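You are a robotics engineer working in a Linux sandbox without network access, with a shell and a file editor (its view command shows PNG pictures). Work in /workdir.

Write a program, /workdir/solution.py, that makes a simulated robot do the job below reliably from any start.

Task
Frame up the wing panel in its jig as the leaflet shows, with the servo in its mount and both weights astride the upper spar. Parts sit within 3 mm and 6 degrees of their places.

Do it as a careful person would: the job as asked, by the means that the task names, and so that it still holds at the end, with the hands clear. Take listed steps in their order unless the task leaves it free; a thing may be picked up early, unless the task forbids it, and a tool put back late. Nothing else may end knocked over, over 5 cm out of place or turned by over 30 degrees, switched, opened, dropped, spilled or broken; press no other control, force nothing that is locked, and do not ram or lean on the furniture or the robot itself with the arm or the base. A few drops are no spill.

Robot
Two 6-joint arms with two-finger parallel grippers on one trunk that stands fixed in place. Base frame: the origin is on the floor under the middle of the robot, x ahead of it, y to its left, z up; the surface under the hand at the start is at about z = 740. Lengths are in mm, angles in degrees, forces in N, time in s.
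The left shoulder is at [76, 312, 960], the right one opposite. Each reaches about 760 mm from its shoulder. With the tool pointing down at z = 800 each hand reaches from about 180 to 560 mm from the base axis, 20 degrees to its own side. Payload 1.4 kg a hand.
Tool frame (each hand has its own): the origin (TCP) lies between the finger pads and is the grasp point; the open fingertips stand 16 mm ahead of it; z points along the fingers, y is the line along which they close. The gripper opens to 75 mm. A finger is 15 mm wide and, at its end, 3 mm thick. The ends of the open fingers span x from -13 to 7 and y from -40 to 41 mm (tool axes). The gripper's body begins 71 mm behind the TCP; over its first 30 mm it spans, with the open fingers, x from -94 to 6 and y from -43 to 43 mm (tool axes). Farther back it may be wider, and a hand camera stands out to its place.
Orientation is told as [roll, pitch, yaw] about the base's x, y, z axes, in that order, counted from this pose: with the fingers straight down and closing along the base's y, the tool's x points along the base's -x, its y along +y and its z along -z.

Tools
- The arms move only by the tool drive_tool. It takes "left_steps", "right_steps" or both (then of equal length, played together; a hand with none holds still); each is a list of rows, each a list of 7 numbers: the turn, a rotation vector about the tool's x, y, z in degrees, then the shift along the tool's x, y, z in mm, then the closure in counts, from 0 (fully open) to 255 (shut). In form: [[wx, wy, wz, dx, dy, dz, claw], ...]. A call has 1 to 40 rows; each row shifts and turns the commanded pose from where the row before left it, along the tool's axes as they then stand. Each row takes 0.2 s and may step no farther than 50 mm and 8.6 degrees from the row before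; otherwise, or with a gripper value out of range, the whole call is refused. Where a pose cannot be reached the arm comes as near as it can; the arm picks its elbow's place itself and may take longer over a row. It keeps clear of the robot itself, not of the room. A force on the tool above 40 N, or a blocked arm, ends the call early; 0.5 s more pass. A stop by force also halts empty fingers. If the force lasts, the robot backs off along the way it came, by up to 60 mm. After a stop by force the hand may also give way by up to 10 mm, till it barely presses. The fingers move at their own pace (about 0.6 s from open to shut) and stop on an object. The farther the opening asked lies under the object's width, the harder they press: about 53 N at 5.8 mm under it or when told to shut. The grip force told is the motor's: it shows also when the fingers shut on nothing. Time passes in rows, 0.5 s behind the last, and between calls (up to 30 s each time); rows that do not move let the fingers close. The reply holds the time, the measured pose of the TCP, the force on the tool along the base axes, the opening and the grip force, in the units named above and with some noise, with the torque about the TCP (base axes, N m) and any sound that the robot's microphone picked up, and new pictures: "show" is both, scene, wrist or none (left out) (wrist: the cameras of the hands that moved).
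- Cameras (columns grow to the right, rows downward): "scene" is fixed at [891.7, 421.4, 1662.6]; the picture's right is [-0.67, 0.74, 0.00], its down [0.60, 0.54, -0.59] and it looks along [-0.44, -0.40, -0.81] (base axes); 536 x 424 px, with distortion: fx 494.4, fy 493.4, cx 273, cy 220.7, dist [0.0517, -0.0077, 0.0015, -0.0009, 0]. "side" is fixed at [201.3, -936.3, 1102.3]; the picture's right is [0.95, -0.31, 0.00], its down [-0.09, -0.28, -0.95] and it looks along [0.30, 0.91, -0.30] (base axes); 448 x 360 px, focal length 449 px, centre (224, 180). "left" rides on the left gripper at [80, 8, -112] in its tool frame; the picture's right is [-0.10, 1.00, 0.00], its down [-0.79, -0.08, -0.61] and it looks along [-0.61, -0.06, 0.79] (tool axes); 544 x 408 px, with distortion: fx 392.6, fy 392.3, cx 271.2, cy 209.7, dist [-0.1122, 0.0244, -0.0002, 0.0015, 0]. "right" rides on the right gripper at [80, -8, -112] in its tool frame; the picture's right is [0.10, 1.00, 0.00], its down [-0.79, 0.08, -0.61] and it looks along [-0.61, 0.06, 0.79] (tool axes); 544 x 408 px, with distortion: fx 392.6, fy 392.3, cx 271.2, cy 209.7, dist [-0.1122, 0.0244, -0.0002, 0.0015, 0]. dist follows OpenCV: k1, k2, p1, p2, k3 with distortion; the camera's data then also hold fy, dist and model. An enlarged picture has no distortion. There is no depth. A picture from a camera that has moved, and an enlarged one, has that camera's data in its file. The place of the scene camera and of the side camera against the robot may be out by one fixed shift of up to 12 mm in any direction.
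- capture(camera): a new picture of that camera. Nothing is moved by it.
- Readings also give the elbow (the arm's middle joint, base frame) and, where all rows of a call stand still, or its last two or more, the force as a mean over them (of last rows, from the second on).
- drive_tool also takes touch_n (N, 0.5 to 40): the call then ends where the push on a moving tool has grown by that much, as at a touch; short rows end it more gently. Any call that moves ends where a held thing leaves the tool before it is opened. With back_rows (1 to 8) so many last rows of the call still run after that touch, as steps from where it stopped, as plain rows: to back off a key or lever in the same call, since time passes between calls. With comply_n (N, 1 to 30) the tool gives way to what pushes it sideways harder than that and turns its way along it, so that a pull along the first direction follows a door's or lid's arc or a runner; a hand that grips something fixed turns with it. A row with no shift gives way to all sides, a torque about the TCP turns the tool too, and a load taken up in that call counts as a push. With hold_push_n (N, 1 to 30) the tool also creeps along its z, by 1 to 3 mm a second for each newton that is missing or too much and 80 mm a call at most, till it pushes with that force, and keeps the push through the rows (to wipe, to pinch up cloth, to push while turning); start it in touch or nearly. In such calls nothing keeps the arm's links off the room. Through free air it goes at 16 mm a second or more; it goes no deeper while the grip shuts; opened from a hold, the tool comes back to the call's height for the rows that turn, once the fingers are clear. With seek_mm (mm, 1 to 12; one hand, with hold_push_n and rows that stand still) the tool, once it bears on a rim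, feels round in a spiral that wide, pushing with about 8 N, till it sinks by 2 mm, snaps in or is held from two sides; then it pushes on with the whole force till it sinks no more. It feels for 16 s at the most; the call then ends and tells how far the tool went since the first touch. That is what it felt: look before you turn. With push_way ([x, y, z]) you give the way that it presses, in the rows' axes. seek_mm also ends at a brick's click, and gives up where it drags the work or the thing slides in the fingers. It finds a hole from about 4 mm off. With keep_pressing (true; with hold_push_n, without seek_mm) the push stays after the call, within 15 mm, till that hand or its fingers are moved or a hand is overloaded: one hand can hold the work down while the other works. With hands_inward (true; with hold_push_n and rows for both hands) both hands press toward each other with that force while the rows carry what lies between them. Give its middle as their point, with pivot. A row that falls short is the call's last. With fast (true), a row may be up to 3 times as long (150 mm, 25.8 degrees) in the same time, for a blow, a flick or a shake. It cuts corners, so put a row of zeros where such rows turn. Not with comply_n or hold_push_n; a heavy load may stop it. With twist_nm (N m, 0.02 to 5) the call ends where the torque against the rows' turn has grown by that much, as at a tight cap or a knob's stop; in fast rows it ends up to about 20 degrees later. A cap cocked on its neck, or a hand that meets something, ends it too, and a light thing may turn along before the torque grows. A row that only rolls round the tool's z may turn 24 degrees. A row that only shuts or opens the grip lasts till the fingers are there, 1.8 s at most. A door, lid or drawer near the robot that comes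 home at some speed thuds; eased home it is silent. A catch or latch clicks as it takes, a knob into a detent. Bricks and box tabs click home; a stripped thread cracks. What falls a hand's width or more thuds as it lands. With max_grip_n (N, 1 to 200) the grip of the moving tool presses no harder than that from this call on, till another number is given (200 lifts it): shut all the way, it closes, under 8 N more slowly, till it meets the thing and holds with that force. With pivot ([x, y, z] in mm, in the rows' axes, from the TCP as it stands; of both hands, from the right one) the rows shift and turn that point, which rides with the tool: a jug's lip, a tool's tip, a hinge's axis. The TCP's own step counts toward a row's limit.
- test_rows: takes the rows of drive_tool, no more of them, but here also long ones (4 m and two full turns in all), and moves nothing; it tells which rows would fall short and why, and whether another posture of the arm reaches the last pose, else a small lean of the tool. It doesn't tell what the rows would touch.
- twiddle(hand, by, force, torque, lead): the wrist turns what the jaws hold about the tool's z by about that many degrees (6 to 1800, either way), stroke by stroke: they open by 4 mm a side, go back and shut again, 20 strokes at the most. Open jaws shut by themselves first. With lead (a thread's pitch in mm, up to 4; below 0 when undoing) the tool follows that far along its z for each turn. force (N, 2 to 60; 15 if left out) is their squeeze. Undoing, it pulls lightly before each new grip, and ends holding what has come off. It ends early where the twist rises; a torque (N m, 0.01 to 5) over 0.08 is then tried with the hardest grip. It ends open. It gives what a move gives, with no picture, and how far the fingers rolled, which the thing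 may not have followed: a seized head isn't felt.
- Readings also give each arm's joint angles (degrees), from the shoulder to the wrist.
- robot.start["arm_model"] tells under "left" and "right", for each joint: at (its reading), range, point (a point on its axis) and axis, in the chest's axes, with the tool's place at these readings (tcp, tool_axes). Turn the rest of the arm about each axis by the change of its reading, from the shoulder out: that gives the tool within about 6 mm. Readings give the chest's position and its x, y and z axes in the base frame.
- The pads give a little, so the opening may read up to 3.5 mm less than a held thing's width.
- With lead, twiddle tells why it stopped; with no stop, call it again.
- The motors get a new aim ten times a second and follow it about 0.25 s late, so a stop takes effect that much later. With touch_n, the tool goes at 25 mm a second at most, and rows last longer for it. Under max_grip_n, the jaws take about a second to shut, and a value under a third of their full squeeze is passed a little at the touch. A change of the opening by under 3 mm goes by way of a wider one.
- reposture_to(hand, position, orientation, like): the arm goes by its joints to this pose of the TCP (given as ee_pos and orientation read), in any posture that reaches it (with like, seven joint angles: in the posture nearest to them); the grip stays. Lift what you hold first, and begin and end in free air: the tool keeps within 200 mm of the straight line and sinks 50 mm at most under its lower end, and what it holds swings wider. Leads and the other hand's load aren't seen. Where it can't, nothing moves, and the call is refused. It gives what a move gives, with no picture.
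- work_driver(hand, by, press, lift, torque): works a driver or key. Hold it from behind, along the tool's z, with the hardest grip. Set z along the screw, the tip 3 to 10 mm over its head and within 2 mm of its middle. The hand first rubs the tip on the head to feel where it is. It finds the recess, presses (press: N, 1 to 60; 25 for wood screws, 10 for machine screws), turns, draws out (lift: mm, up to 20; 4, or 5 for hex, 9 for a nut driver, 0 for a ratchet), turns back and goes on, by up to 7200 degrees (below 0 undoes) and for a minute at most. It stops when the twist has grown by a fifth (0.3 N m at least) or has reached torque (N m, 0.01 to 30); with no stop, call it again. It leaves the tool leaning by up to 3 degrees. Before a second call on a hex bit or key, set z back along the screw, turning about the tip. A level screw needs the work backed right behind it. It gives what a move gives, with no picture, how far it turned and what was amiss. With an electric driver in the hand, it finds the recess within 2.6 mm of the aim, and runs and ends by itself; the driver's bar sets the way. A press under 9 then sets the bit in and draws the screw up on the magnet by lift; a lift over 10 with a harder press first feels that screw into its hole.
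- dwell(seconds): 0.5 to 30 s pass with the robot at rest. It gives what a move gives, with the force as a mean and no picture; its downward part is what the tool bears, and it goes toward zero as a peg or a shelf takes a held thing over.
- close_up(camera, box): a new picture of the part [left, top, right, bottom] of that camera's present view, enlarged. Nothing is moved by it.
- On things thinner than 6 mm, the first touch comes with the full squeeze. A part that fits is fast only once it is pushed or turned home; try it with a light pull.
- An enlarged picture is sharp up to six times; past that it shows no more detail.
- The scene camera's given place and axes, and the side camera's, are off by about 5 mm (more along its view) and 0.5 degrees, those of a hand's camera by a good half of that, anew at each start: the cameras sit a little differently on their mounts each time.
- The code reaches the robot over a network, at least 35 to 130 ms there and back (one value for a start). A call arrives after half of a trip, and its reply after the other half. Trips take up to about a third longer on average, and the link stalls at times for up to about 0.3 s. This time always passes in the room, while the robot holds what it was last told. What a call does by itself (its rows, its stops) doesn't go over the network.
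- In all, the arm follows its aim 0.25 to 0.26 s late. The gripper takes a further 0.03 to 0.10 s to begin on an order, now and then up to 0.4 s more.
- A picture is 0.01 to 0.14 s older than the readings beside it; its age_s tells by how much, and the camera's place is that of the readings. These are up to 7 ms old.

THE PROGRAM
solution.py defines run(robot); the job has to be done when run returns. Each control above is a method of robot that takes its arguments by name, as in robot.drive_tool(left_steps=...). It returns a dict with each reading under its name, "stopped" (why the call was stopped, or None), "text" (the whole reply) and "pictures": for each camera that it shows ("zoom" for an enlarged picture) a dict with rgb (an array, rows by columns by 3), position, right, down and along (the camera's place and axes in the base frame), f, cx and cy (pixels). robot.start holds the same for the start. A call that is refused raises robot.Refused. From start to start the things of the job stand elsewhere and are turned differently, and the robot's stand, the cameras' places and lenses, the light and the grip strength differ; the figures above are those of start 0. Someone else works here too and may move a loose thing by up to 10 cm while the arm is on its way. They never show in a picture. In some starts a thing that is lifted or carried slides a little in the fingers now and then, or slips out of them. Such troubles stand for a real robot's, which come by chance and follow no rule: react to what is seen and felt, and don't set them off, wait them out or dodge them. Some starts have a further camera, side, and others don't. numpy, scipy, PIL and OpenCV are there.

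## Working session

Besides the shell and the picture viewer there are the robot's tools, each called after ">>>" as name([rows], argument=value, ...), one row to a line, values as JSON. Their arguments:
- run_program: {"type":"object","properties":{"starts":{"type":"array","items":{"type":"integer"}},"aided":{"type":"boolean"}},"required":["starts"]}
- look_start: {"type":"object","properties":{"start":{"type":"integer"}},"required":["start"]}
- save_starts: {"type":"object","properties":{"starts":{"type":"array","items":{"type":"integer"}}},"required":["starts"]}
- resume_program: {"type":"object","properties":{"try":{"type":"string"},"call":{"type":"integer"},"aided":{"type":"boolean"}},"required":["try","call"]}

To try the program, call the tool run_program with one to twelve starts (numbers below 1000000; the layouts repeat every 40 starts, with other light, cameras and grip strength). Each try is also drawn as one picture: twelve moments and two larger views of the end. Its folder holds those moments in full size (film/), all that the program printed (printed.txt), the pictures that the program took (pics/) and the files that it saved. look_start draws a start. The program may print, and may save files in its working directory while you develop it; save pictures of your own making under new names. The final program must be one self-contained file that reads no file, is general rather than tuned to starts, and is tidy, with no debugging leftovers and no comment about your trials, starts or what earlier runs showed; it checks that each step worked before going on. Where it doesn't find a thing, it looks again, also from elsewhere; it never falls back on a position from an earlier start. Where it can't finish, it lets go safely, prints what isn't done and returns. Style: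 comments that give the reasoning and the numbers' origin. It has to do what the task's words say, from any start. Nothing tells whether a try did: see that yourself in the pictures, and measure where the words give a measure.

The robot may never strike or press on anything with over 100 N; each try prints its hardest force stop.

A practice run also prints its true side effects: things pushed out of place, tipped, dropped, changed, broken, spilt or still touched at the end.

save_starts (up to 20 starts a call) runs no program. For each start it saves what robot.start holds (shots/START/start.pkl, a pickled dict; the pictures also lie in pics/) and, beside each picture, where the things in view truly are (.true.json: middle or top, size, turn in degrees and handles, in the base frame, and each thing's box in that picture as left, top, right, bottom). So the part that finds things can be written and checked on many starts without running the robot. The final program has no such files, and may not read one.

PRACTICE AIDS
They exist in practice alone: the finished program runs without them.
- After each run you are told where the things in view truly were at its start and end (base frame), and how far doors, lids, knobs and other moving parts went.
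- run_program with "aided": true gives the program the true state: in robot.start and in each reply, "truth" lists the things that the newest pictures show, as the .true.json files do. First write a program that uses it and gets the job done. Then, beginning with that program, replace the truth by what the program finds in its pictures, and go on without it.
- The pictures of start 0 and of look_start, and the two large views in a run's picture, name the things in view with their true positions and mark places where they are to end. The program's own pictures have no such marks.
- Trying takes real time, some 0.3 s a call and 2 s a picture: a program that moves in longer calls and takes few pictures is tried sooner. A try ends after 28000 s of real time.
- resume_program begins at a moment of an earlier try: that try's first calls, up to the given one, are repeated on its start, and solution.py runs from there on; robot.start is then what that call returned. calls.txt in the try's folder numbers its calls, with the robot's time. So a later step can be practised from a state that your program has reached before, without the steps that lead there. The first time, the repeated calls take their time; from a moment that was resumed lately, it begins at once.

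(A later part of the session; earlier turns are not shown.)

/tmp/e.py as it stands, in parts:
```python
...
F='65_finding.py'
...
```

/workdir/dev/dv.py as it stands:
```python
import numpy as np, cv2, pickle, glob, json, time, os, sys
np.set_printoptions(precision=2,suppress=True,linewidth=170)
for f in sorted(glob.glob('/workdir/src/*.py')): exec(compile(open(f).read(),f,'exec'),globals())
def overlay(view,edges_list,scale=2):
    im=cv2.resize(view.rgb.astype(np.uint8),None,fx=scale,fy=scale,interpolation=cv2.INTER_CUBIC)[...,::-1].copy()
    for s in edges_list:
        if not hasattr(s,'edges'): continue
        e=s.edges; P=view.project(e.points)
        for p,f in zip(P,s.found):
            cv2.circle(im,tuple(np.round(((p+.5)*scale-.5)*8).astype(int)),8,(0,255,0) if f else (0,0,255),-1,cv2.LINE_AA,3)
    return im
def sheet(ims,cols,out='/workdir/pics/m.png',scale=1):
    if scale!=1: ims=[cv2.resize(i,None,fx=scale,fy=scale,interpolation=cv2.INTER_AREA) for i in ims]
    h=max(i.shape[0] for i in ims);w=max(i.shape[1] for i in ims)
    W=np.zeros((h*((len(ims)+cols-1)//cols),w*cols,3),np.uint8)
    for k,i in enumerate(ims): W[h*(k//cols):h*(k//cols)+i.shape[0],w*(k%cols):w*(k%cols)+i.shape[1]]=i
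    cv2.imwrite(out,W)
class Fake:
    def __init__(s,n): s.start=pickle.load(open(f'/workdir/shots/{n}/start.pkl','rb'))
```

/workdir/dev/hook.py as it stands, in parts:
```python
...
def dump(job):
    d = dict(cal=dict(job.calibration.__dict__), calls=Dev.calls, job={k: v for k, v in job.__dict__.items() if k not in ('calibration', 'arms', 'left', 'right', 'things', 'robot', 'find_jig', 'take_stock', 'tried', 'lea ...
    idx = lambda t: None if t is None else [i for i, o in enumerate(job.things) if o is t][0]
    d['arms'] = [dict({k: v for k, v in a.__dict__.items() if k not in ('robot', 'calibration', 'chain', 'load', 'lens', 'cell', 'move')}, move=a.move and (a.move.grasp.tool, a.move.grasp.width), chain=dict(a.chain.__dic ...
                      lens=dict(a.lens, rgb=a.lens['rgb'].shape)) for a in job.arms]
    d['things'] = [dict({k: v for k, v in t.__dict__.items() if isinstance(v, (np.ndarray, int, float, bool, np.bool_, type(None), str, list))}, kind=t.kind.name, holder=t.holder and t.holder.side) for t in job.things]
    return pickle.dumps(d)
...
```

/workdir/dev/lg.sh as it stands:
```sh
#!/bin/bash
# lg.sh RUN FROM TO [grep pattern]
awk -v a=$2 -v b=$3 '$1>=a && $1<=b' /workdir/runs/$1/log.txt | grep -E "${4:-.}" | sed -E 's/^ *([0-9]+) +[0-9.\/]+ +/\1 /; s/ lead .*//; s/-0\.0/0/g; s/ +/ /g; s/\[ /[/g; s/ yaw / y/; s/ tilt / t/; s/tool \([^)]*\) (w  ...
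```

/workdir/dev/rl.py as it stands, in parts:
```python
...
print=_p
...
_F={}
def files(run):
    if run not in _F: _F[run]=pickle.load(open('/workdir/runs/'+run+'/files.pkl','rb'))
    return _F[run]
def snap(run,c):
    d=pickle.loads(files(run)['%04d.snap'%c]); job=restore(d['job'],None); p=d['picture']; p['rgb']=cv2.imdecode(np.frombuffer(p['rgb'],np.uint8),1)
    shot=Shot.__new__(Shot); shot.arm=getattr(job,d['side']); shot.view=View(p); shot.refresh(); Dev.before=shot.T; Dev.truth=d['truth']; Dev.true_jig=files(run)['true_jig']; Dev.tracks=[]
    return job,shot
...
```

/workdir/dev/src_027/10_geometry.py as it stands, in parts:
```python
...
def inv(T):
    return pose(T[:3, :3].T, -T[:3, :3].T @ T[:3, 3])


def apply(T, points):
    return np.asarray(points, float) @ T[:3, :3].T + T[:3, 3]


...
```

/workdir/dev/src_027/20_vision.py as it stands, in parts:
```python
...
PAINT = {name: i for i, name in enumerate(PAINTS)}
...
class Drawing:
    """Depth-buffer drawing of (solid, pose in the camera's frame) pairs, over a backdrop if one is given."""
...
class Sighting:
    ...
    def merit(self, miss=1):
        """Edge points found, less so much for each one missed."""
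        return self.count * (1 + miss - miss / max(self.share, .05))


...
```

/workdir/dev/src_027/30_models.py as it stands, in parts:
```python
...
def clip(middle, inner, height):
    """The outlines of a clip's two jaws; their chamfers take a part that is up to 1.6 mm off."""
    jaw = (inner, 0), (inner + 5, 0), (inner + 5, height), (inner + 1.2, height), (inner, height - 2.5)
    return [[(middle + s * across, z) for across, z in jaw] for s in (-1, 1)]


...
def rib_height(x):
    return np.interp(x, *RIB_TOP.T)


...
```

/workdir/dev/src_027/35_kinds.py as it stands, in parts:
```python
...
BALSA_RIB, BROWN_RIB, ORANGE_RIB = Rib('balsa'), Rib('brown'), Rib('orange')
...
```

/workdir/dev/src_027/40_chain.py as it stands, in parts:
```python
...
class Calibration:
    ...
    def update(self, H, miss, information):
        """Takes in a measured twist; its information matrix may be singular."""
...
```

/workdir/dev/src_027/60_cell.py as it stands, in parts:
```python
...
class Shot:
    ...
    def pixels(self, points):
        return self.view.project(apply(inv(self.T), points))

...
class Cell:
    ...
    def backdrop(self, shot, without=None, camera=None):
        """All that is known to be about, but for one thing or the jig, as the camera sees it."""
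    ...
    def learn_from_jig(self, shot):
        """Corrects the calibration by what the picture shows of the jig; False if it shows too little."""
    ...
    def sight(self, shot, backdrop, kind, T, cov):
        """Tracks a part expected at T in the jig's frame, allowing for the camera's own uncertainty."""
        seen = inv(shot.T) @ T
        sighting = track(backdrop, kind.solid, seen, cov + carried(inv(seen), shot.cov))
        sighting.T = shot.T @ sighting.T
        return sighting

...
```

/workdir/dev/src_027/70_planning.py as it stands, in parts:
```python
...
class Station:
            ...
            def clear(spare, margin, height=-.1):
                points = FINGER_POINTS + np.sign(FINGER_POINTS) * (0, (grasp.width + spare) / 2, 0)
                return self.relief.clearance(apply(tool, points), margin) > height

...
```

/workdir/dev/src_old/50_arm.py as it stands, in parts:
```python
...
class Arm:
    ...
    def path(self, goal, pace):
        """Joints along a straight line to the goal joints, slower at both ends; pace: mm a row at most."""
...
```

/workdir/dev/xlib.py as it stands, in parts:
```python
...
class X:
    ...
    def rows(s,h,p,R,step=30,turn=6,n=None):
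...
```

```bash
cd /workdir; dev/lg.sh 027_start96 0 110 "stock|STEP|PLAN|PRINT|locate|FIND" | head -50; ls runs/027_start96 runs/027_start96/pics | head -30; cat dev/rl.py dev/ov.py dev/crop.py
```

```text
21 stock balsa rib (35.0 201.0 -14.0|0.0 0.0 0.0) TRUE [35. 201. 0.] y-90.0 t0 off [0. 0. 0.2]
21 stock brown rib (35.0 229.0 -14.0|0.0 0.0 0.0) TRUE [35. 257. 0.] y-90.0 t0 off [0. 28. 0.2]
21 stock brown rib (35.0 257.0 -14.0|0.0 0.0 0.0) TRUE [35. 257. 0.] y-90.0 t0 off [0. 0. 0.2]
21 stock balsa rib (35.0 285.0 -14.0|0.0 0.0 0.0) TRUE [35. 285. 0.] y-90.0 t0 off [0. 0. 0.2]
21 stock balsa rib (35.0 313.0 -14.0|0.0 0.0 0.0) TRUE [35. 313. 0.] y-90.0 t0 off [0. 0. 0.2]
21 stock orange rib (35.0 341.0 -14.0|0.0 0.0 0.0) TRUE [35. 341. 0.] y-90.0 t0 off [0. 0. 0.2]
21 stock balsa rib (35.0 369.0 -14.0|0.0 0.0 0.0) TRUE [35. 369. 0.] y-90.0 t0 off [0. 0. 0.2]
21 stock brown rib (35.0 397.0 -14.0|0.0 0.0 0.0) TRUE [35. 397. 0.] y-90.0 t0 off [0. 0. 0.2]
21 stock balsa rib (35.0 425.0 -14.0|0.0 0.0 0.0) TRUE [35. 425. 0.] y-90.0 t0 off [0. 0. 0.2]
21 stock spruce spar (-34.4 -221.9 -2.0|0 -0.1 89.9) TRUE [-35. -222. 2.] y0.0 t0 off [-0.6 -0.1 -0. ]
21 stock carbon spar (-34.4 -258.8 -2.0|0.0 -0.1 90.0) TRUE [-35. -259. 1.] y0.0 t0 off [-0.6 -0.2 0. ]
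21 stock spruce spar (-34.3 -295.5 -2.0|0.0 -0.4 90.0) TRUE [-35. -296. 2.] y0.0 t0 off [-0.7 -0.5 -0. ]
21 stock carbon spar (-35.0 -332.6 -2.0|0.0 0.0 89.9) TRUE [-35. -333. 1.] y0.0 t0 off [0. -0.4 0. ]
21 stock leading edge (-35.0 -369.6 -2.0|0 -0.1 90.0) TRUE [-35. -370. 4.] y0.0 t0 off [0. -0.4 -0.3]
21 stock orange rib None 
21 stock trailing edge None 
21 stock mount None 
21 stock servo None 
21 stock weight None 
21 stock weight None 
21 STEP 0 lower spar pics 11
21 PLAN spruce spar right tip [0. 19. 4.7] from (-59.0 -221.9 17.7|0.1 -15.0 -0.1) to (-25.0 -24.6 19.7|0.0 -15.0 90.0) cost 2.9 final T open 24 24
23 locate r spruce spar T 0.91 147 (-34.4 -221.5 -2.0|0 -0.4 90.0) TRUE [-35. -222. 2.] y0.0 t0 off [-0.6 -0.5 -0. ]
25 locate r spruce spar T 0.97 157 (-34.4 -221.5 -2.0|0.0 -0.7 90.0) TRUE [-35. -222. 2.] y0.0 t0 off [-0.6 -0.4 -0. ]
44 locate l spruce spar T 0.99 187 [186|178] (-25.0 0 0|0.0 0.1 180.0) TRUE [-25. 0. 4.] y90.0 t0 off [0. 0. 0.]
44 STEP 1 brown rib in slot 1 pics 20
44 PLAN brown rib left tip [-28. 0. 20.] from (1.4 229.0 21.1|0.0 -15.0 0.0) to (-33.6 152.0 35.1|0.0 -15.0 0.0) cost 7.8 final T open 20 9
48 locate l brown rib T 0.76 85 (34.7 228.8 -14.1|-1.0 0 0) TRUE [35. 257. 0.] y-90.0 t0 off [0.3 28. 0.3]
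50 locate l brown rib T 0.70 82 (35.1 228.8 -14.3|-1.0 0.0 -0.1) TRUE [35. 257. 0.] y-90.0 t0 off [-0.2 28. 0.5]
65 locate r brown rib T 0.69 120 [66|74] (-0.6 152.2 0|2.9 0.1 0.1) TRUE [35. 257. 0.] y-90.0 t0 off [35.6 105.5 -13.8]
65 STEP 2 brown rib in slot 2 pics 29
65 PLAN brown rib left tip [-28. 0. 14.] from (1.4 257.0 15.1|0.0 -15.0 0.0) to (-33.6 114.0 29.1|0.0 -15.0 0.0) cost 1.1 final T open 20 20
67 locate l brown rib T 0.64 72 (35.1 256.9 -14.2|-0.7 0.1 -0.1) TRUE [35. 257. 0.] y-90.0 t0 off [-0.1 -0. 0.4]
69 locate l brown rib T 0.56 60 (35.1 256.9 -14.2|-0.4 0.1 -0.1) TRUE [35. 257. 0.] y-90.0 t0 off [-0.1 0. 0.4]
82 locate r brown rib T 0.80 101 [76|86] (-0.4 113.8 -0.2|1.0 0.0 -0.2) TRUE [0. 114. 14.] y-90.0 t0 off [0.4 0.4 0.4]
82 STEP 3 orange rib in slot 6 pics 37
82 PLAN orange rib left tip [-28. 0. 14.] from (-2.3 341.0 13.1|0.0 -30.0 0.0) to (-37.3 -38.0 27.1|0.0 -30.0 0.0) cost 1.7 final T open 20 20
84 locate l orange rib T 0.79 73 (34.6 340.8 -14.1|-1.1 -0.1 -0.1) TRUE [35. 341. 0.] y-90.0 t0 off [0.4 -0.1 0.3]
86 locate l orange rib T 0.54 43 (35.2 340.9 -14.1|-0.4 0.1 -0.1) TRUE [35. 341. 0.] y-90.0 t0 off [-0.3 0. 0.3]
98 locate r orange rib T 0.93 183 [169|168] (-0.7 -37.9 -0.1|1.7 -0.1 -0.2) TRUE [0. -38. 14.] y-90.0 t0 off [0.7 0.3 0.3]
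98 STEP 4 orange rib in slot 5 pics 45
98 FIND
runs/027_start96:
calls.txt
files.pkl
film
film.png
log.txt
pics
printed.txt
solution.py

runs/027_start96/pics:
000_left.json
000_left.png
000_right.json
000_right.png
000_scene.json
000_scene.png
000_side.json
000_side.png
004_zoom.json
004_zoom.png
006_zoom.json
006_zoom.png
007_zoom.json
007_zoom.png
010_zoom.json
010_zoom.png
013_zoom.json
013_zoom.png
016_zoom.json
exec(open('/workdir/dev/dv.py').read())
STOP_AT=99;RESUME=''
_p=print
exec(compile(open('/workdir/dev/hook.py').read(),'hook','exec'),globals())
print=_p
np.set_printoptions(precision=2,suppress=True,linewidth=190)
_F={}
def files(run):
    if run not in _F: _F[run]=pickle.load(open('/workdir/runs/'+run+'/files.pkl','rb'))
    return _F[run]
def snap(run,c):
    d=pickle.loads(files(run)['%04d.snap'%c]); job=restore(d['job'],None); p=d['picture']; p['rgb']=cv2.imdecode(np.frombuffer(p['rgb'],np.uint8),1)
    shot=Shot.__new__(Shot); shot.arm=getattr(job,d['side']); shot.view=View(p); shot.refresh(); Dev.before=shot.T; Dev.truth=d['truth']; Dev.true_jig=files(run)['true_jig']; Dev.tracks=[]
    return job,shot
def moves(run,side,state='step00.state'):
    """(call, rows of joint aims, q before, q after)"""
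    F=files(run); k=sorted(k for k in F if k.endswith('.state'))[0]; job=restore(F[k],None); arm=getattr(job,side); first=Dev.calls; T=arm.aim; q=arm.q; a=arm.aimed; out=[]
    for c,name,k,r in F['replies']:
        if c>first and name=='drive_tool' and side+'_steps' in k:
            aims=[a]
            for row in k[side+'_steps']:
                T=T@from_twist(np.r_[np.array(row[:3])*DEG,row[3:6]]); a=arm.chain.solve(T,a)[0]; aims.append(a)
            read=at(*r[side+'_ee_pos'],*r[side+'_orientation'])@pose(TOOL_DOWN); q1=arm.chain.solve(read,np.array(r[side+'_joint angles'])[JOINTS])[0]
            out.append((c,np.array(aims),q,q1)); q=q1
    return out
"""ov.py RUN call [call...]  -> pics/m.png with the overlays (or raw pictures) of these calls"""
import sys, pickle, cv2, numpy as np, glob
d='/workdir/runs/'+sys.argv[1]; F=pickle.load(open(d+'/files.pkl','rb')); ims=[]
for c in sys.argv[2:]:
    raw=c.endswith('r'); c=int(c.rstrip('r'))
    k=[] if raw else [k for k in F if k.startswith('%04d_'%c)]
    if k: ims.append(cv2.imdecode(np.frombuffer(F[k[-1]],np.uint8),1))
    else:
        im=cv2.imdecode(np.frombuffer(pickle.loads(F['%04d.snap'%c])['picture']['rgb'],np.uint8),1)[...,::-1]
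        im=cv2.resize(im,None,fx=1.5,fy=1.5,interpolation=cv2.INTER_CUBIC); cv2.putText(im,str(c),(5,22),0,.7,(0,255,255),2); ims.append(im)
cols=1 if len(ims)==1 else 2 if len(ims)<=4 else 3
if len(ims)>4: ims=[cv2.resize(i,None,fx=2/3,fy=2/3,interpolation=cv2.INTER_AREA) for i in ims]
h=max(i.shape[0] for i in ims);w=max(i.shape[1] for i in ims)
W=np.zeros((h*((len(ims)+cols-1)//cols),w*cols,3),np.uint8)
for k,i in enumerate(ims): W[h*(k//cols):h*(k//cols)+i.shape[0],w*(k%cols):w*(k%cols)+i.shape[1]]=i
cv2.imwrite('/workdir/pics/m.png',W)
"""crop.py RUN x0 y0 x1 y1 scale call... (coordinates in the 1.5x overlay)"""
import sys, pickle, cv2, numpy as np
F=pickle.load(open('/workdir/runs/'+sys.argv[1]+'/files.pkl','rb')); x0,y0,x1,y1=map(int,sys.argv[2:6]); sc=float(sys.argv[6]); ims=[]
for c in sys.argv[7:]:
    raw=c.endswith('r'); c=int(c.rstrip('r'))
    k=[] if raw else [k for k in F if k.startswith('%04d_'%c)]
    if k: im=cv2.imdecode(np.frombuffer(F[k[-1]],np.uint8),1)
    else:
        im=cv2.imdecode(np.frombuffer(pickle.loads(F['%04d.snap'%c])['picture']['rgb'],np.uint8),1)[...,::-1]
        im=cv2.resize(im,None,fx=1.5,fy=1.5,interpolation=cv2.INTER_CUBIC)
    im=cv2.resize(im[y0:y1,x0:x1],None,fx=sc,fy=sc,interpolation=cv2.INTER_CUBIC); cv2.putText(im,str(c),(5,22),0,.7,(0,255,255),2); ims.append(im)
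cv2.imwrite('/workdir/pics/m.png',np.hstack(ims))
```

```bash
cd /workdir; ls runs; du -sh runs; df -h /workdir | tail -1; dev/lg.sh 027_start96 14 21 "look|play"; python3 dev/ov.py 027_start96 19r 21r
```

```text
002_start1
003_start2
004_start2
005_start2
006_start2
007_start2
008_start2
009_start2
010_start0
011_start0
012_start2
012_start4
013_start13
013_start2
013_start6
014_start0
015_start2
016_start0
017_start0
018_start0
019_start0
020_start0
021_start0
021_start10
021_start16
021_start2
021_start3
021_start8
022_start0
022_start10
022_start16
022_start2
022_start3
022_start8
023_start0
023_start1
023_start12
023_start13
023_start16
023_start3
023_start8
024_start0
024_start1
024_start12
024_start13
024_start16
024_start3
024_start8
025_start10
026_start40
026_start41
026_start42
026_start43
026_start44
026_start45
026_start46
026_start47
026_start48
026_start49
026_start50
026_start51
027_start80
027_start81
027_start82
027_start90
027_start91
027_start92
027_start93
027_start94
027_start95
027_start96
027_start97
027_start98
fake0
fake1
7.5G	runs
/dev/vda        252G  9.0G   73G  12% /
14 play l 18 tool (-69.9 149.9 89.1|-0.2 -14.9 -70.1) w 36.0 F [-1.3 1.2 0.5] 
15 look l 0.82 604 [-1. 0.6 -1.5]
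16 play l 17 tool (-19.8 336.6 130.4|-0.1 -10.0 -25.0) w 0.0 F [-1.4 0.6 -0.5] 
17 look l 0.81 582 [-0.9 -2.6 1. ]
18 play l 18 tool (-148.4 402.3 170.5|0.5 -39.8 -43.0) w 74.4 F [0.3 0.4 0.2] 
19 look l 0.88 720 [-0.9 -0.6 0.8]
20 play r 23 tool (-166.4 -317.3 130.7|0.1 -9.9 0.1) w 0.0 F [0.3 -0.8 -0.4] 
21 look r 0.82 432 [-0.8 0.9 -0.6]
```

View /workdir/pics/m.png

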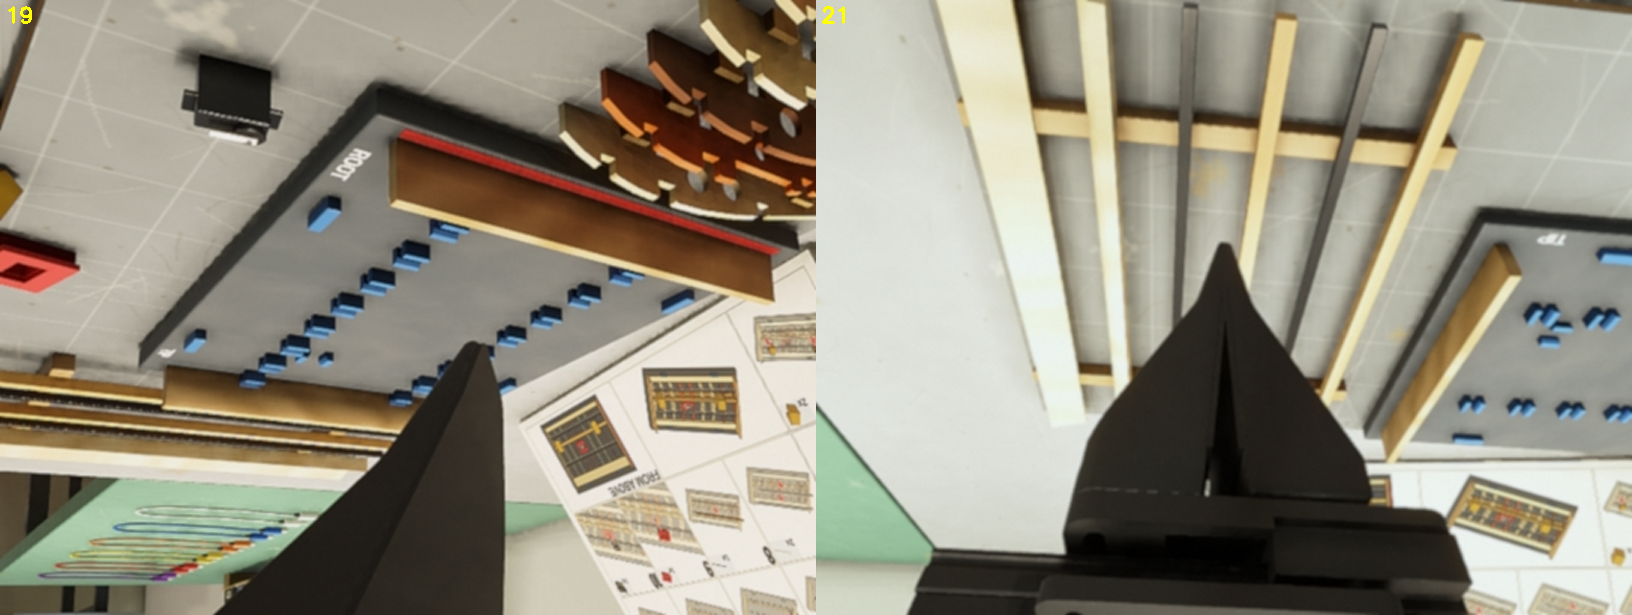

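```bash
cd /workdir; cat dev/dv.py; cat > dev/tstock.py <<'EOF'
exec(open('/workdir/dev/rl.py').read())
import glob, sys
runs=sorted(os.path.basename(d) for d in glob.glob('/workdir/runs/02[4-9]_*')+glob.glob('/workdir/runs/03*'))
out={}
for run in runs:
    try: F=files(run)
    except Exception: continue
    if 'step00.state' not in F: _F.clear(); continue
    n=pickle.loads(F['step00.state'])['calls']
    keep={}
    for k in F:
        if k.endswith('.snap') and int(k[:4])<=n: keep[k]=F[k]
    keep['true_jig']=F['true_jig']
    out[run]=keep; _F.clear()
pickle.dump(out,open('/workdir/dev/stock.pkl','wb')); print(len(out))
EOF
python3 dev/tstock.py; ls -la dev/stock.pkl
```

```text
import numpy as np, cv2, pickle, glob, json, time, os, sys
np.set_printoptions(precision=2,suppress=True,linewidth=170)
for f in sorted(glob.glob('/workdir/src/*.py')): exec(compile(open(f).read(),f,'exec'),globals())
def overlay(view,edges_list,scale=2):
    im=cv2.resize(view.rgb.astype(np.uint8),None,fx=scale,fy=scale,interpolation=cv2.INTER_CUBIC)[...,::-1].copy()
    for s in edges_list:
        if not hasattr(s,'edges'): continue
        e=s.edges; P=view.project(e.points)
        for p,f in zip(P,s.found):
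            cv2.circle(im,tuple(np.round(((p+.5)*scale-.5)*8).astype(int)),8,(0,255,0) if f else (0,0,255),-1,cv2.LINE_AA,3)
    return im
def sheet(ims,cols,out='/workdir/pics/m.png',scale=1):
    if scale!=1: ims=[cv2.resize(i,None,fx=scale,fy=scale,interpolation=cv2.INTER_AREA) for i in ims]
    h=max(i.shape[0] for i in ims);w=max(i.shape[1] for i in ims)
    W=np.zeros((h*((len(ims)+cols-1)//cols),w*cols,3),np.uint8)
    for k,i in enumerate(ims): W[h*(k//cols):h*(k//cols)+i.shape[0],w*(k%cols):w*(k%cols)+i.shape[1]]=i
    cv2.imwrite(out,W)
class Fake:
    def __init__(s,n): s.start=pickle.load(open(f'/workdir/shots/{n}/start.pkl','rb'))
31
-rw-r--r-- 1 agent agent 117414557 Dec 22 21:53 dev/stock.pkl
```

```bash
cd /workdir; cat > dev/trib.py <<'EOF'
exec(open('/workdir/dev/rl.py').read())
_F.update(pickle.load(open('/workdir/dev/stock.pkl','rb')))
ims=[]; rows={}
for run in list(_F):
    F=_F[run]; cs=sorted(int(k[:4]) for k in F if k.endswith('.snap'))
    for c in cs:
        job,shot=snap(run,c)
        if len(job.things)==9 and all(t.kind is BALSA_RIB for t in job.things) and shot.arm.side=='left' and not shot.arm.parked:
            job.learn_from_jig(shot)
            x = np.r_[-72:-62:3, -49:-33:3, 40:72:4]; tops=np.c_[x,0*x,rib_height(x)]
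            hues,paint=np.dstack(shot.view.hues()),job.backdrop(shot).paint
            o=[];rg=[]
            im=cv2.resize(shot.view.rgb.astype(np.uint8)[...,::-1].copy(),None,fx=1,fy=1)
            for rib in job.things:
                column,row=np.clip(shot.pixels(apply(rib.T,tops)).round(),0,np.array(paint.shape[::-1])-1).astype(int).T
                ok=paint[row,column]==PAINT['balsa']
                o.append(np.median(hues[row,column][ok],0)); rg.append(np.median(shot.view.smooth[row,column][ok],0))
            o=np.array(o); rg=np.array(rg); rows[run]=o,rg
            print(run,c,'orange',o[[1,5]].round(2).tolist(),'brown',o[[2,7]].round(2).tolist(), 'balsa',o[[0,3,4,6,8]].mean(0).round(2).tolist())
            cv2.putText(im,run,(5,22),0,.7,(0,255,255),2); ims.append(im[:300])
pickle.dump(rows,open('dev/ribrows.pkl','wb'))
sheet(ims[-12:],3)
EOF
python3 dev/trib.py 2>&1 | sed -E 's/([0-9]\.[0-9][0-9])[0-9]+/\1/g'
```

```text
024_start0 17 orange [[0.2, -0.39, 202.52], [0.37, -0.52, 181.53]] brown [[0.28, -0.2, 181.97], [0.36, -0.32, 149.13]] balsa [0.06, -0.06, 250.38]
024_start1 17 orange [[0.27, -0.35, 169.29], [0.4, -0.5, 144.35]] brown [[0.28, -0.22, 145.19], [0.38, -0.36, 115.43]] balsa [0.03, -0.09, 213.13]
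024_start12 17 orange [[0.14, -0.32, 195.59], [0.31, -0.47, 176.7]] brown [[0.26, -0.21, 177.02], [0.37, -0.33, 148.86]] balsa [-0.06, -0.06, 241.96]
024_start13 17 orange [[0.25, -0.34, 162.07], [0.38, -0.51, 137.93]] brown [[0.28, -0.22, 134.07], [0.37, -0.35, 112.55]] balsa [0.02, -0.09, 201.97]
024_start16 17 orange [[0.23, -0.31, 193.56], [0.36, -0.48, 166.72]] brown [[0.28, -0.22, 163.33], [0.36, -0.31, 137.66]] balsa [0.02, -0.08, 237.27]
024_start3 17 orange [[0.28, -0.37, 168.71], [0.41, -0.44, 142.97]] brown [[0.29, -0.22, 141.89], [0.37, -0.33, 114.65]] balsa [0.04, -0.09, 211.8]
024_start8 17 orange [[0.25, -0.36, 162.67], [0.38, -0.51, 144.83]] brown [[0.29, -0.22, 139.45], [0.36, -0.32, 118.15]] balsa [0.04, -0.09, 207.75]
026_start40 17 orange [[0.13, -0.3, 217.94], [0.31, -0.44, 190.74]] brown [[0.24, -0.21, 195.01], [0.35, -0.33, 158.96]] balsa [0.04, -0.02, 253.35]
026_start41 17 orange [[0.19, -0.32, 198.07], [0.36, -0.48, 174.98]] brown [[0.26, -0.2, 179.32], [0.37, -0.35, 143.23]] balsa [-0.01, -0.06, 244.58]
026_start42 17 orange [[0.28, -0.39, 183.55], [0.4, -0.5, 163.21]] brown [[0.31, -0.23, 150.03], [0.37, -0.33, 134.32]] balsa [0.04, -0.1, 235.63]
026_start43 17 orange [[0.33, -0.42, 177.77], [0.44, -0.44, 153.08]] brown [[0.3, -0.21, 151.79], [0.38, -0.34, 124.15]] balsa [0.06, -0.12, 228.14]
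026_start44 17 orange [[0.12, -0.28, 213.8], [0.27, -0.37, 190.66]] brown [[0.23, -0.19, 197.88], [0.34, -0.31, 160.63]] balsa [0.01, -0.02, 252.57]
026_start45 17 orange [[0.22, -0.31, 189.52], [0.34, -0.45, 166.88]] brown [[0.28, -0.25, 157.54], [0.35, -0.35, 136.9]] balsa [0.01, -0.06, 232.01]
026_start46 17 orange [[0.2, -0.28, 171.8], [0.31, -0.43, 154.61]] brown [[0.28, -0.23, 142.39], [0.34, -0.32, 127.08]] balsa [0.02, -0.05, 212.51]
026_start47 17 orange [[0.2, -0.29, 191.49], [0.34, -0.43, 169.26]] brown [[0.26, -0.2, 167.23], [0.36, -0.34, 140.47]] balsa [-0.01, -0.06, 234.34]
026_start48 17 orange [[0.25, -0.34, 186.44], [0.36, -0.5, 166.15]] brown [[0.28, -0.22, 158.67], [0.35, -0.32, 133.98]] balsa [0.04, -0.08, 230.63]
026_start49 17 orange [[0.26, -0.36, 165.72], [0.39, -0.52, 144.16]] brown [[0.3, -0.23, 136.14], [0.38, -0.36, 115.14]] balsa [0.03, -0.1, 207.3]
026_start50 17 orange [[0.22, -0.37, 194.79], [0.38, -0.48, 172.65]] brown [[0.28, -0.23, 173.09], [0.37, -0.35, 141.44]] balsa [0.0, -0.06, 245.71]
026_start51 17 orange [[0.31, -0.4, 175.73], [0.43, -0.44, 150.9]] brown [[0.29, -0.21, 150.24], [0.38, -0.34, 118.75]] balsa [0.04, -0.1, 223.52]
027_start80 17 orange [[0.27, -0.41, 193.05], [0.42, -0.53, 168.69]] brown [[0.29, -0.21, 169.4], [0.37, -0.36, 136.44]] balsa [0.04, -0.08, 244.9]
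027_start81 17 orange [[0.34, -0.43, 168.22], [0.44, -0.48, 146.97]] brown [[0.29, -0.22, 144.37], [0.38, -0.35, 114.54]] balsa [0.04, -0.14, 220.97]
027_start82 17 orange [[0.26, -0.38, 189.1], [0.39, -0.54, 167.43]] brown [[0.31, -0.24, 149.17], [0.37, -0.35, 138.02]] balsa [0.02, -0.08, 240.24]
027_start90 17 orange [[0.26, -0.36, 180.55], [0.38, -0.49, 157.87]] brown [[0.29, -0.21, 154.35], [0.36, -0.32, 128.51]] balsa [0.04, -0.09, 224.08]
027_start91 17 orange [[0.3, -0.41, 184.99], [0.4, -0.47, 170.58]] brown [[0.29, -0.2, 167.03], [0.37, -0.32, 140.21]] balsa [0.04, -0.1, 242.81]
027_start92 17 orange [[0.11, -0.32, 207.87], [0.28, -0.45, 183.96]] brown [[0.26, -0.2, 192.33], [0.36, -0.33, 159.25]] balsa [-0.02, 0.01, 250.08]
027_start93 17 orange [[0.35, -0.43, 162.66], [0.46, -0.59, 138.57]] brown [[0.31, -0.24, 133.02], [0.38, -0.35, 110.41]] balsa [0.06, -0.13, 212.1]
027_start94 17 orange [[0.25, -0.36, 199.6], [0.38, -0.46, 173.14]] brown [[0.28, -0.22, 171.04], [0.36, -0.34, 142.95]] balsa [0.06, -0.07, 248.19]
027_start95 17 orange [[0.33, -0.42, 168.02], [0.43, -0.51, 146.28]] brown [[0.3, -0.24, 140.61], [0.39, -0.37, 115.66]] balsa [0.04, -0.12, 220.51]
027_start96 17 orange [[0.15, -0.2, 201.46], [0.3, -0.37, 172.85]] brown [[0.29, -0.29, 156.73], [0.34, -0.36, 143.63]] balsa [-0.01, -0.02, 239.17]
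027_start97 17 orange [[0.26, -0.34, 185.29], [0.38, -0.44, 162.17]] brown [[0.27, -0.18, 161.94], [0.37, -0.31, 133.58]] balsa [0.04, -0.1, 232.39]
027_start98 17 orange [[0.23, -0.34, 196.21], [0.38, -0.46, 170.27]] brown [[0.27, -0.19, 173.94], [0.34, -0.28, 143.52]] balsa [0.02, -0.1, 238.74]
```

View /workdir/pics/m.png

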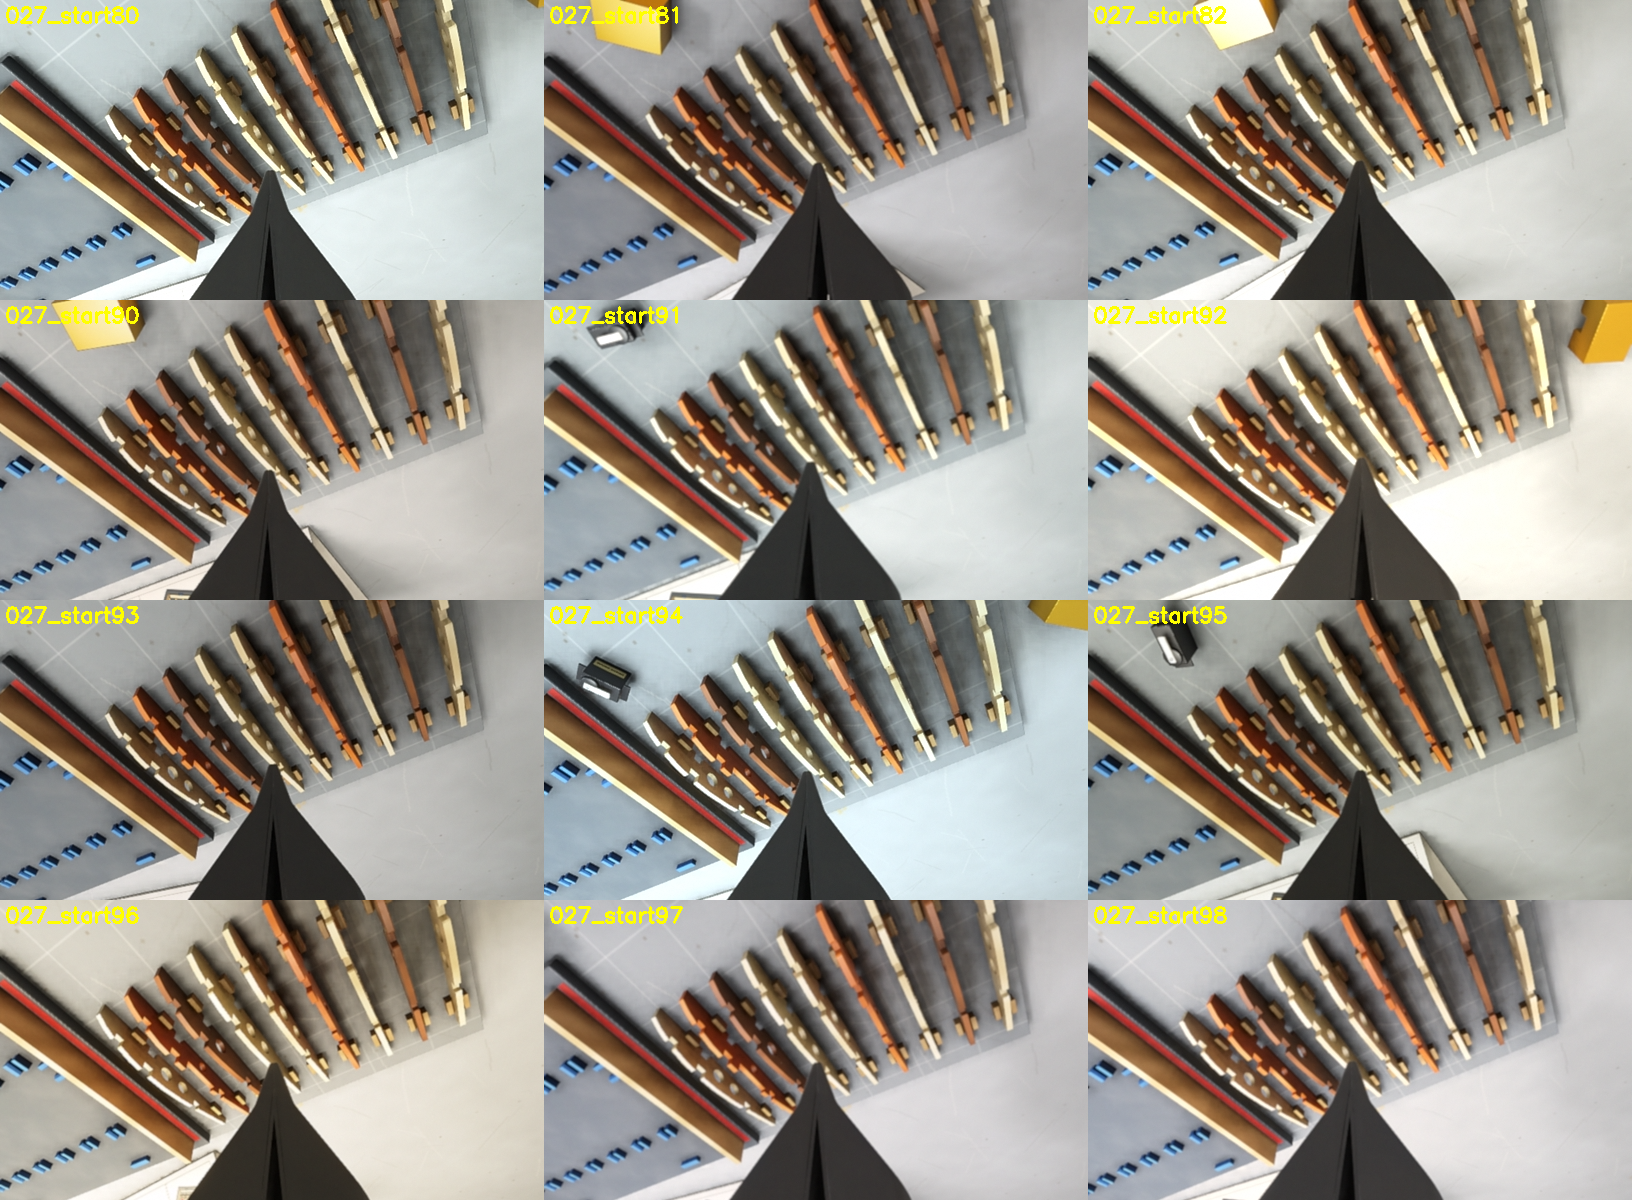

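```bash
cd /workdir; cat > dev/trib.py <<'EOF'
exec(open('/workdir/dev/rl.py').read())
_F.update(pickle.load(open('/workdir/dev/stock.pkl','rb')))
rows={}
for run in list(_F):
    F=_F[run]; cs=sorted(int(k[:4]) for k in F if k.endswith('.snap'))
    for c in cs:
        job,shot=snap(run,c)
        if len(job.things)==9 and all(t.kind is BALSA_RIB for t in job.things) and shot.arm.side=='left' and not shot.arm.parked:
            job.learn_from_jig(shot)
            x = np.r_[-72:-62:3, -49:-33:3, 40:72:4]; tops=np.c_[x,0*x,rib_height(x)]
            bd=job.backdrop(shot); hues,paint=np.dstack(shot.view.hues()),bd.paint
            mat=np.median(hues[paint==PAINT['mat'],2])
            o=[]
            for rib in job.things:
                column,row=np.clip(shot.pixels(apply(rib.T,tops)).round(),0,np.array(paint.shape[::-1])-1).astype(int).T
                ok=paint[row,column]==PAINT['balsa']
                red,blue,light=hues[row,column][ok].T
                # shape
                b=job.backdrop(shot,rib)
                m=[job.sight(shot,b,k,rib.T,k.LYING) for k in (BROWN_RIB,ORANGE_RIB,BALSA_RIB)]
                o.append([np.median(red-blue),np.percentile((red-blue)*light/mat,50),np.percentile((red-blue)*light/mat,75),np.percentile(-blue*light/mat,75),np.median(light/mat)]+[s.share for s in m])
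            o=np.array(o); rows[run]=o
pickle.dump(rows,open('dev/ribrows.pkl','wb'))
A=np.array(list(rows.values()))
for j,n in enumerate(['warm','chroma50','chroma75','yellow75','light','sh brown','sh orange','sh balsa']):
    print(n,'\n min',A[:,:,j].min(0),'\n max',A[:,:,j].max(0))
    print('  orange-brown margin', np.sort(A[:,[1,5],j].min(1)-A[:,[2,7],j].max(1))[[0,1,2,15]], 'warm-balsa',np.sort(A[:,[1,5,2,7],j].min(1)-A[:,[0,3,4,6,8],j].max(1))[[0,1,2,15]])
EOF
python3 dev/trib.py
```

```text
warm 
 min [-0.06  0.35  0.43 -0.07 -0.05  0.63 -0.02  0.63  0.05] 
 max [0.16 0.8  0.6  0.14 0.18 1.1  0.23 0.75 0.27]
  orange-brown margin [-0.35 -0.27 -0.26 -0.09] warm-balsa [0.23 0.24 0.25 0.3 ]
chroma50 
 min [-0.09  0.46  0.51 -0.11 -0.08  0.74 -0.04  0.59  0.07] 
 max [0.28 1.1  0.68 0.27 0.35 1.18 0.37 0.75 0.42]
  orange-brown margin [-0.2  -0.11 -0.08  0.16] warm-balsa [0.2  0.21 0.22 0.28]
chroma75 
 min [-0.07  0.54  0.56 -0.09 -0.01  0.84  0.06  0.67  0.11] 
 max [0.3  1.15 0.73 0.31 0.41 1.42 0.43 0.82 0.48]
  orange-brown margin [-0.18 -0.15 -0.1   0.13] warm-balsa [0.22 0.23 0.23 0.28]
yellow75 
 min [-0.02  0.31  0.25 -0.06  0.02  0.53  0.06  0.32  0.09] 
 max [0.24 0.66 0.33 0.24 0.31 0.86 0.32 0.41 0.37]
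  orange-brown margin [-0.08  0.02  0.04  0.14] warm-balsa [-0.05 -0.03 -0.02  0.04]
light 
 min [1.49 1.25 1.01 1.49 1.49 1.12 1.49 0.9  1.47] 
 max [2.01 1.46 1.25 2.02 1.96 1.27 1.86 1.03 1.76]
  orange-brown margin [-0.05 -0.04 -0.03  0.01] warm-balsa [-1.01 -1.01 -0.98 -0.76]
sh brown 
 min [0.64 0.77 0.95 0.56 0.44 0.73 0.09 0.7  0.55] 
 max [0.74 0.87 1.   0.68 0.58 0.91 0.42 0.85 0.68]
  orange-brown margin [-0.26 -0.25 -0.25 -0.22] warm-balsa [-0.    0.    0.01  0.06]
sh orange 
 min [0.58 0.83 0.74 0.5  0.34 0.72 0.08 0.69 0.3 ] 
 max [0.68 1.   0.84 0.64 0.52 0.94 0.24 0.82 0.49]
  orange-brown margin [-0.08 -0.06 -0.06 -0.03] warm-balsa [0.04 0.04 0.05 0.11]
sh balsa 
 min [0.77 0.81 0.95 0.78 0.82 0.73 0.63 0.74 0.92] 
 max [1.   0.87 1.   0.99 0.94 0.89 1.   0.92 1.  ]
  orange-brown margin [-0.26 -0.26 -0.25 -0.21] warm-balsa [-0.27 -0.26 -0.26 -0.21]
```

```bash
cd /workdir; cat > dev/trib.py <<'EOF'
exec(open('/workdir/dev/rl.py').read())
_F.update(pickle.load(open('/workdir/dev/stock.pkl','rb')))
rows={}
for run in list(_F):
    F=_F[run]; cs=sorted(int(k[:4]) for k in F if k.endswith('.snap'))
    for c in cs:
        job,shot=snap(run,c)
        if len(job.things)==9 and all(t.kind is BALSA_RIB for t in job.things) and shot.arm.side=='left' and not shot.arm.parked:
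            job.learn_from_jig(shot)
            bd=job.backdrop(shot); hues,paint=np.dstack(shot.view.hues()),bd.paint
            mat=np.median(hues[paint==PAINT['mat'],2])
            o=[]
            for rib in job.things:
                b=job.backdrop(shot,rib); d=Drawing(shot.view,[(rib.kind.solid,inv(shot.T)@rib.T)],b.up,b)
                own=d.face>=d.first
                red,blue,light=hues[own].T
                m=[job.sight(shot,b,k,rib.T,k.LYING) for k in (BROWN_RIB,ORANGE_RIB)]
                o.append([np.median(red-blue),np.percentile(red-blue,75),np.percentile(red-blue,90),np.percentile(red,75),np.percentile(red,90),np.mean((red-blue)*light/mat),np.percentile((red-blue)*light/mat,75),np.percentile((red-blue)*light/mat,90),m[1].merit()-m[0].merit()])
            o=np.array(o); rows[run]=o
pickle.dump(rows,open('dev/ribrows.pkl','wb'))
A=np.array(list(rows.values()))
for j,n in enumerate(['warm','warm75','warm90','red75','red90','chroma','chroma75','chroma90','shape']):
    print(n,'\n min',A[:,:,j].min(0),'\n max',A[:,:,j].max(0))
    print('  orange-brown margin', np.sort(A[:,[1,5],j].min(1)-A[:,[2,7],j].max(1))[[0,1,2,15]], 'warm-balsa',np.sort(A[:,[1,5,2,7],j].min(1)-A[:,[0,3,4,6,8],j].max(1))[[0,1,2,15]])
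EOF
python3 dev/trib.py
```

```text
warm 
 min [0.39 0.85 0.5  0.37 0.32 0.73 0.09 0.52 0.22] 
 max [0.65 1.07 0.67 0.48 0.42 0.91 0.28 0.65 0.34]
  orange-brown margin [0.13 0.15 0.16 0.24] warm-balsa [-0.15 -0.13 -0.06  0.02]
warm75 
 min [0.48 1.04 0.61 0.51 0.54 0.86 0.19 0.65 0.33] 
 max [0.82 1.29 0.8  0.65 0.7  1.04 0.34 0.74 0.44]
  orange-brown margin [0.13 0.15 0.15 0.24] warm-balsa [-0.2  -0.2  -0.11 -0.02]
warm90 
 min [0.59 1.17 0.69 0.56 0.62 0.94 0.29 0.7  0.37] 
 max [0.95 1.43 0.88 0.71 0.81 1.14 0.39 0.8  0.5 ]
  orange-brown margin [0.13 0.16 0.16 0.26] warm-balsa [-0.25 -0.23 -0.17 -0.09]
red75 
 min [0.18 0.63 0.34 0.17 0.24 0.46 0.04 0.34 0.1 ] 
 max [0.4  0.76 0.43 0.21 0.33 0.54 0.1  0.39 0.15]
  orange-brown margin [0.05 0.06 0.07 0.11] warm-balsa [-0.06 -0.06  0.02  0.04]
red90 
 min [0.21 0.68 0.38 0.19 0.28 0.5  0.08 0.37 0.12] 
 max [0.46 0.82 0.46 0.24 0.38 0.58 0.14 0.41 0.17]
  orange-brown margin [0.06 0.08 0.09 0.12] warm-balsa [-0.07 -0.07 -0.02  0.01]
chroma 
 min [0.2  0.38 0.26 0.2  0.22 0.58 0.14 0.36 0.24] 
 max [0.37 0.55 0.31 0.33 0.37 0.77 0.38 0.47 0.39]
  orange-brown margin [-0.03 -0.02 -0.01  0.04] warm-balsa [-0.1  -0.1  -0.09 -0.04]
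chroma75 
 min [0.29 0.51 0.36 0.32 0.34 0.75 0.22 0.46 0.32] 
 max [0.5  0.83 0.44 0.42 0.46 1.02 0.45 0.59 0.46]
  orange-brown margin [0.01 0.02 0.02 0.14] warm-balsa [-0.1  -0.08 -0.04 -0.01]
chroma90 
 min [0.34 0.59 0.5  0.37 0.38 0.85 0.33 0.56 0.34] 
 max [0.6  1.08 0.63 0.47 0.51 1.18 0.51 0.69 0.51]
  orange-brown margin [-0.01  0.01  0.05  0.21] warm-balsa [-0.03 -0.01  0.01  0.07]
shape 
 min [-18.  15. -33. -17. -44.  -7. -43. -15. -45.] 
 max [ -2.  31. -19.   2.  -2.  13.   3.   6. -22.]
  orange-brown margin [-6. -6. -4.  4.] warm-balsa [-30. -29. -29. -21.]
```

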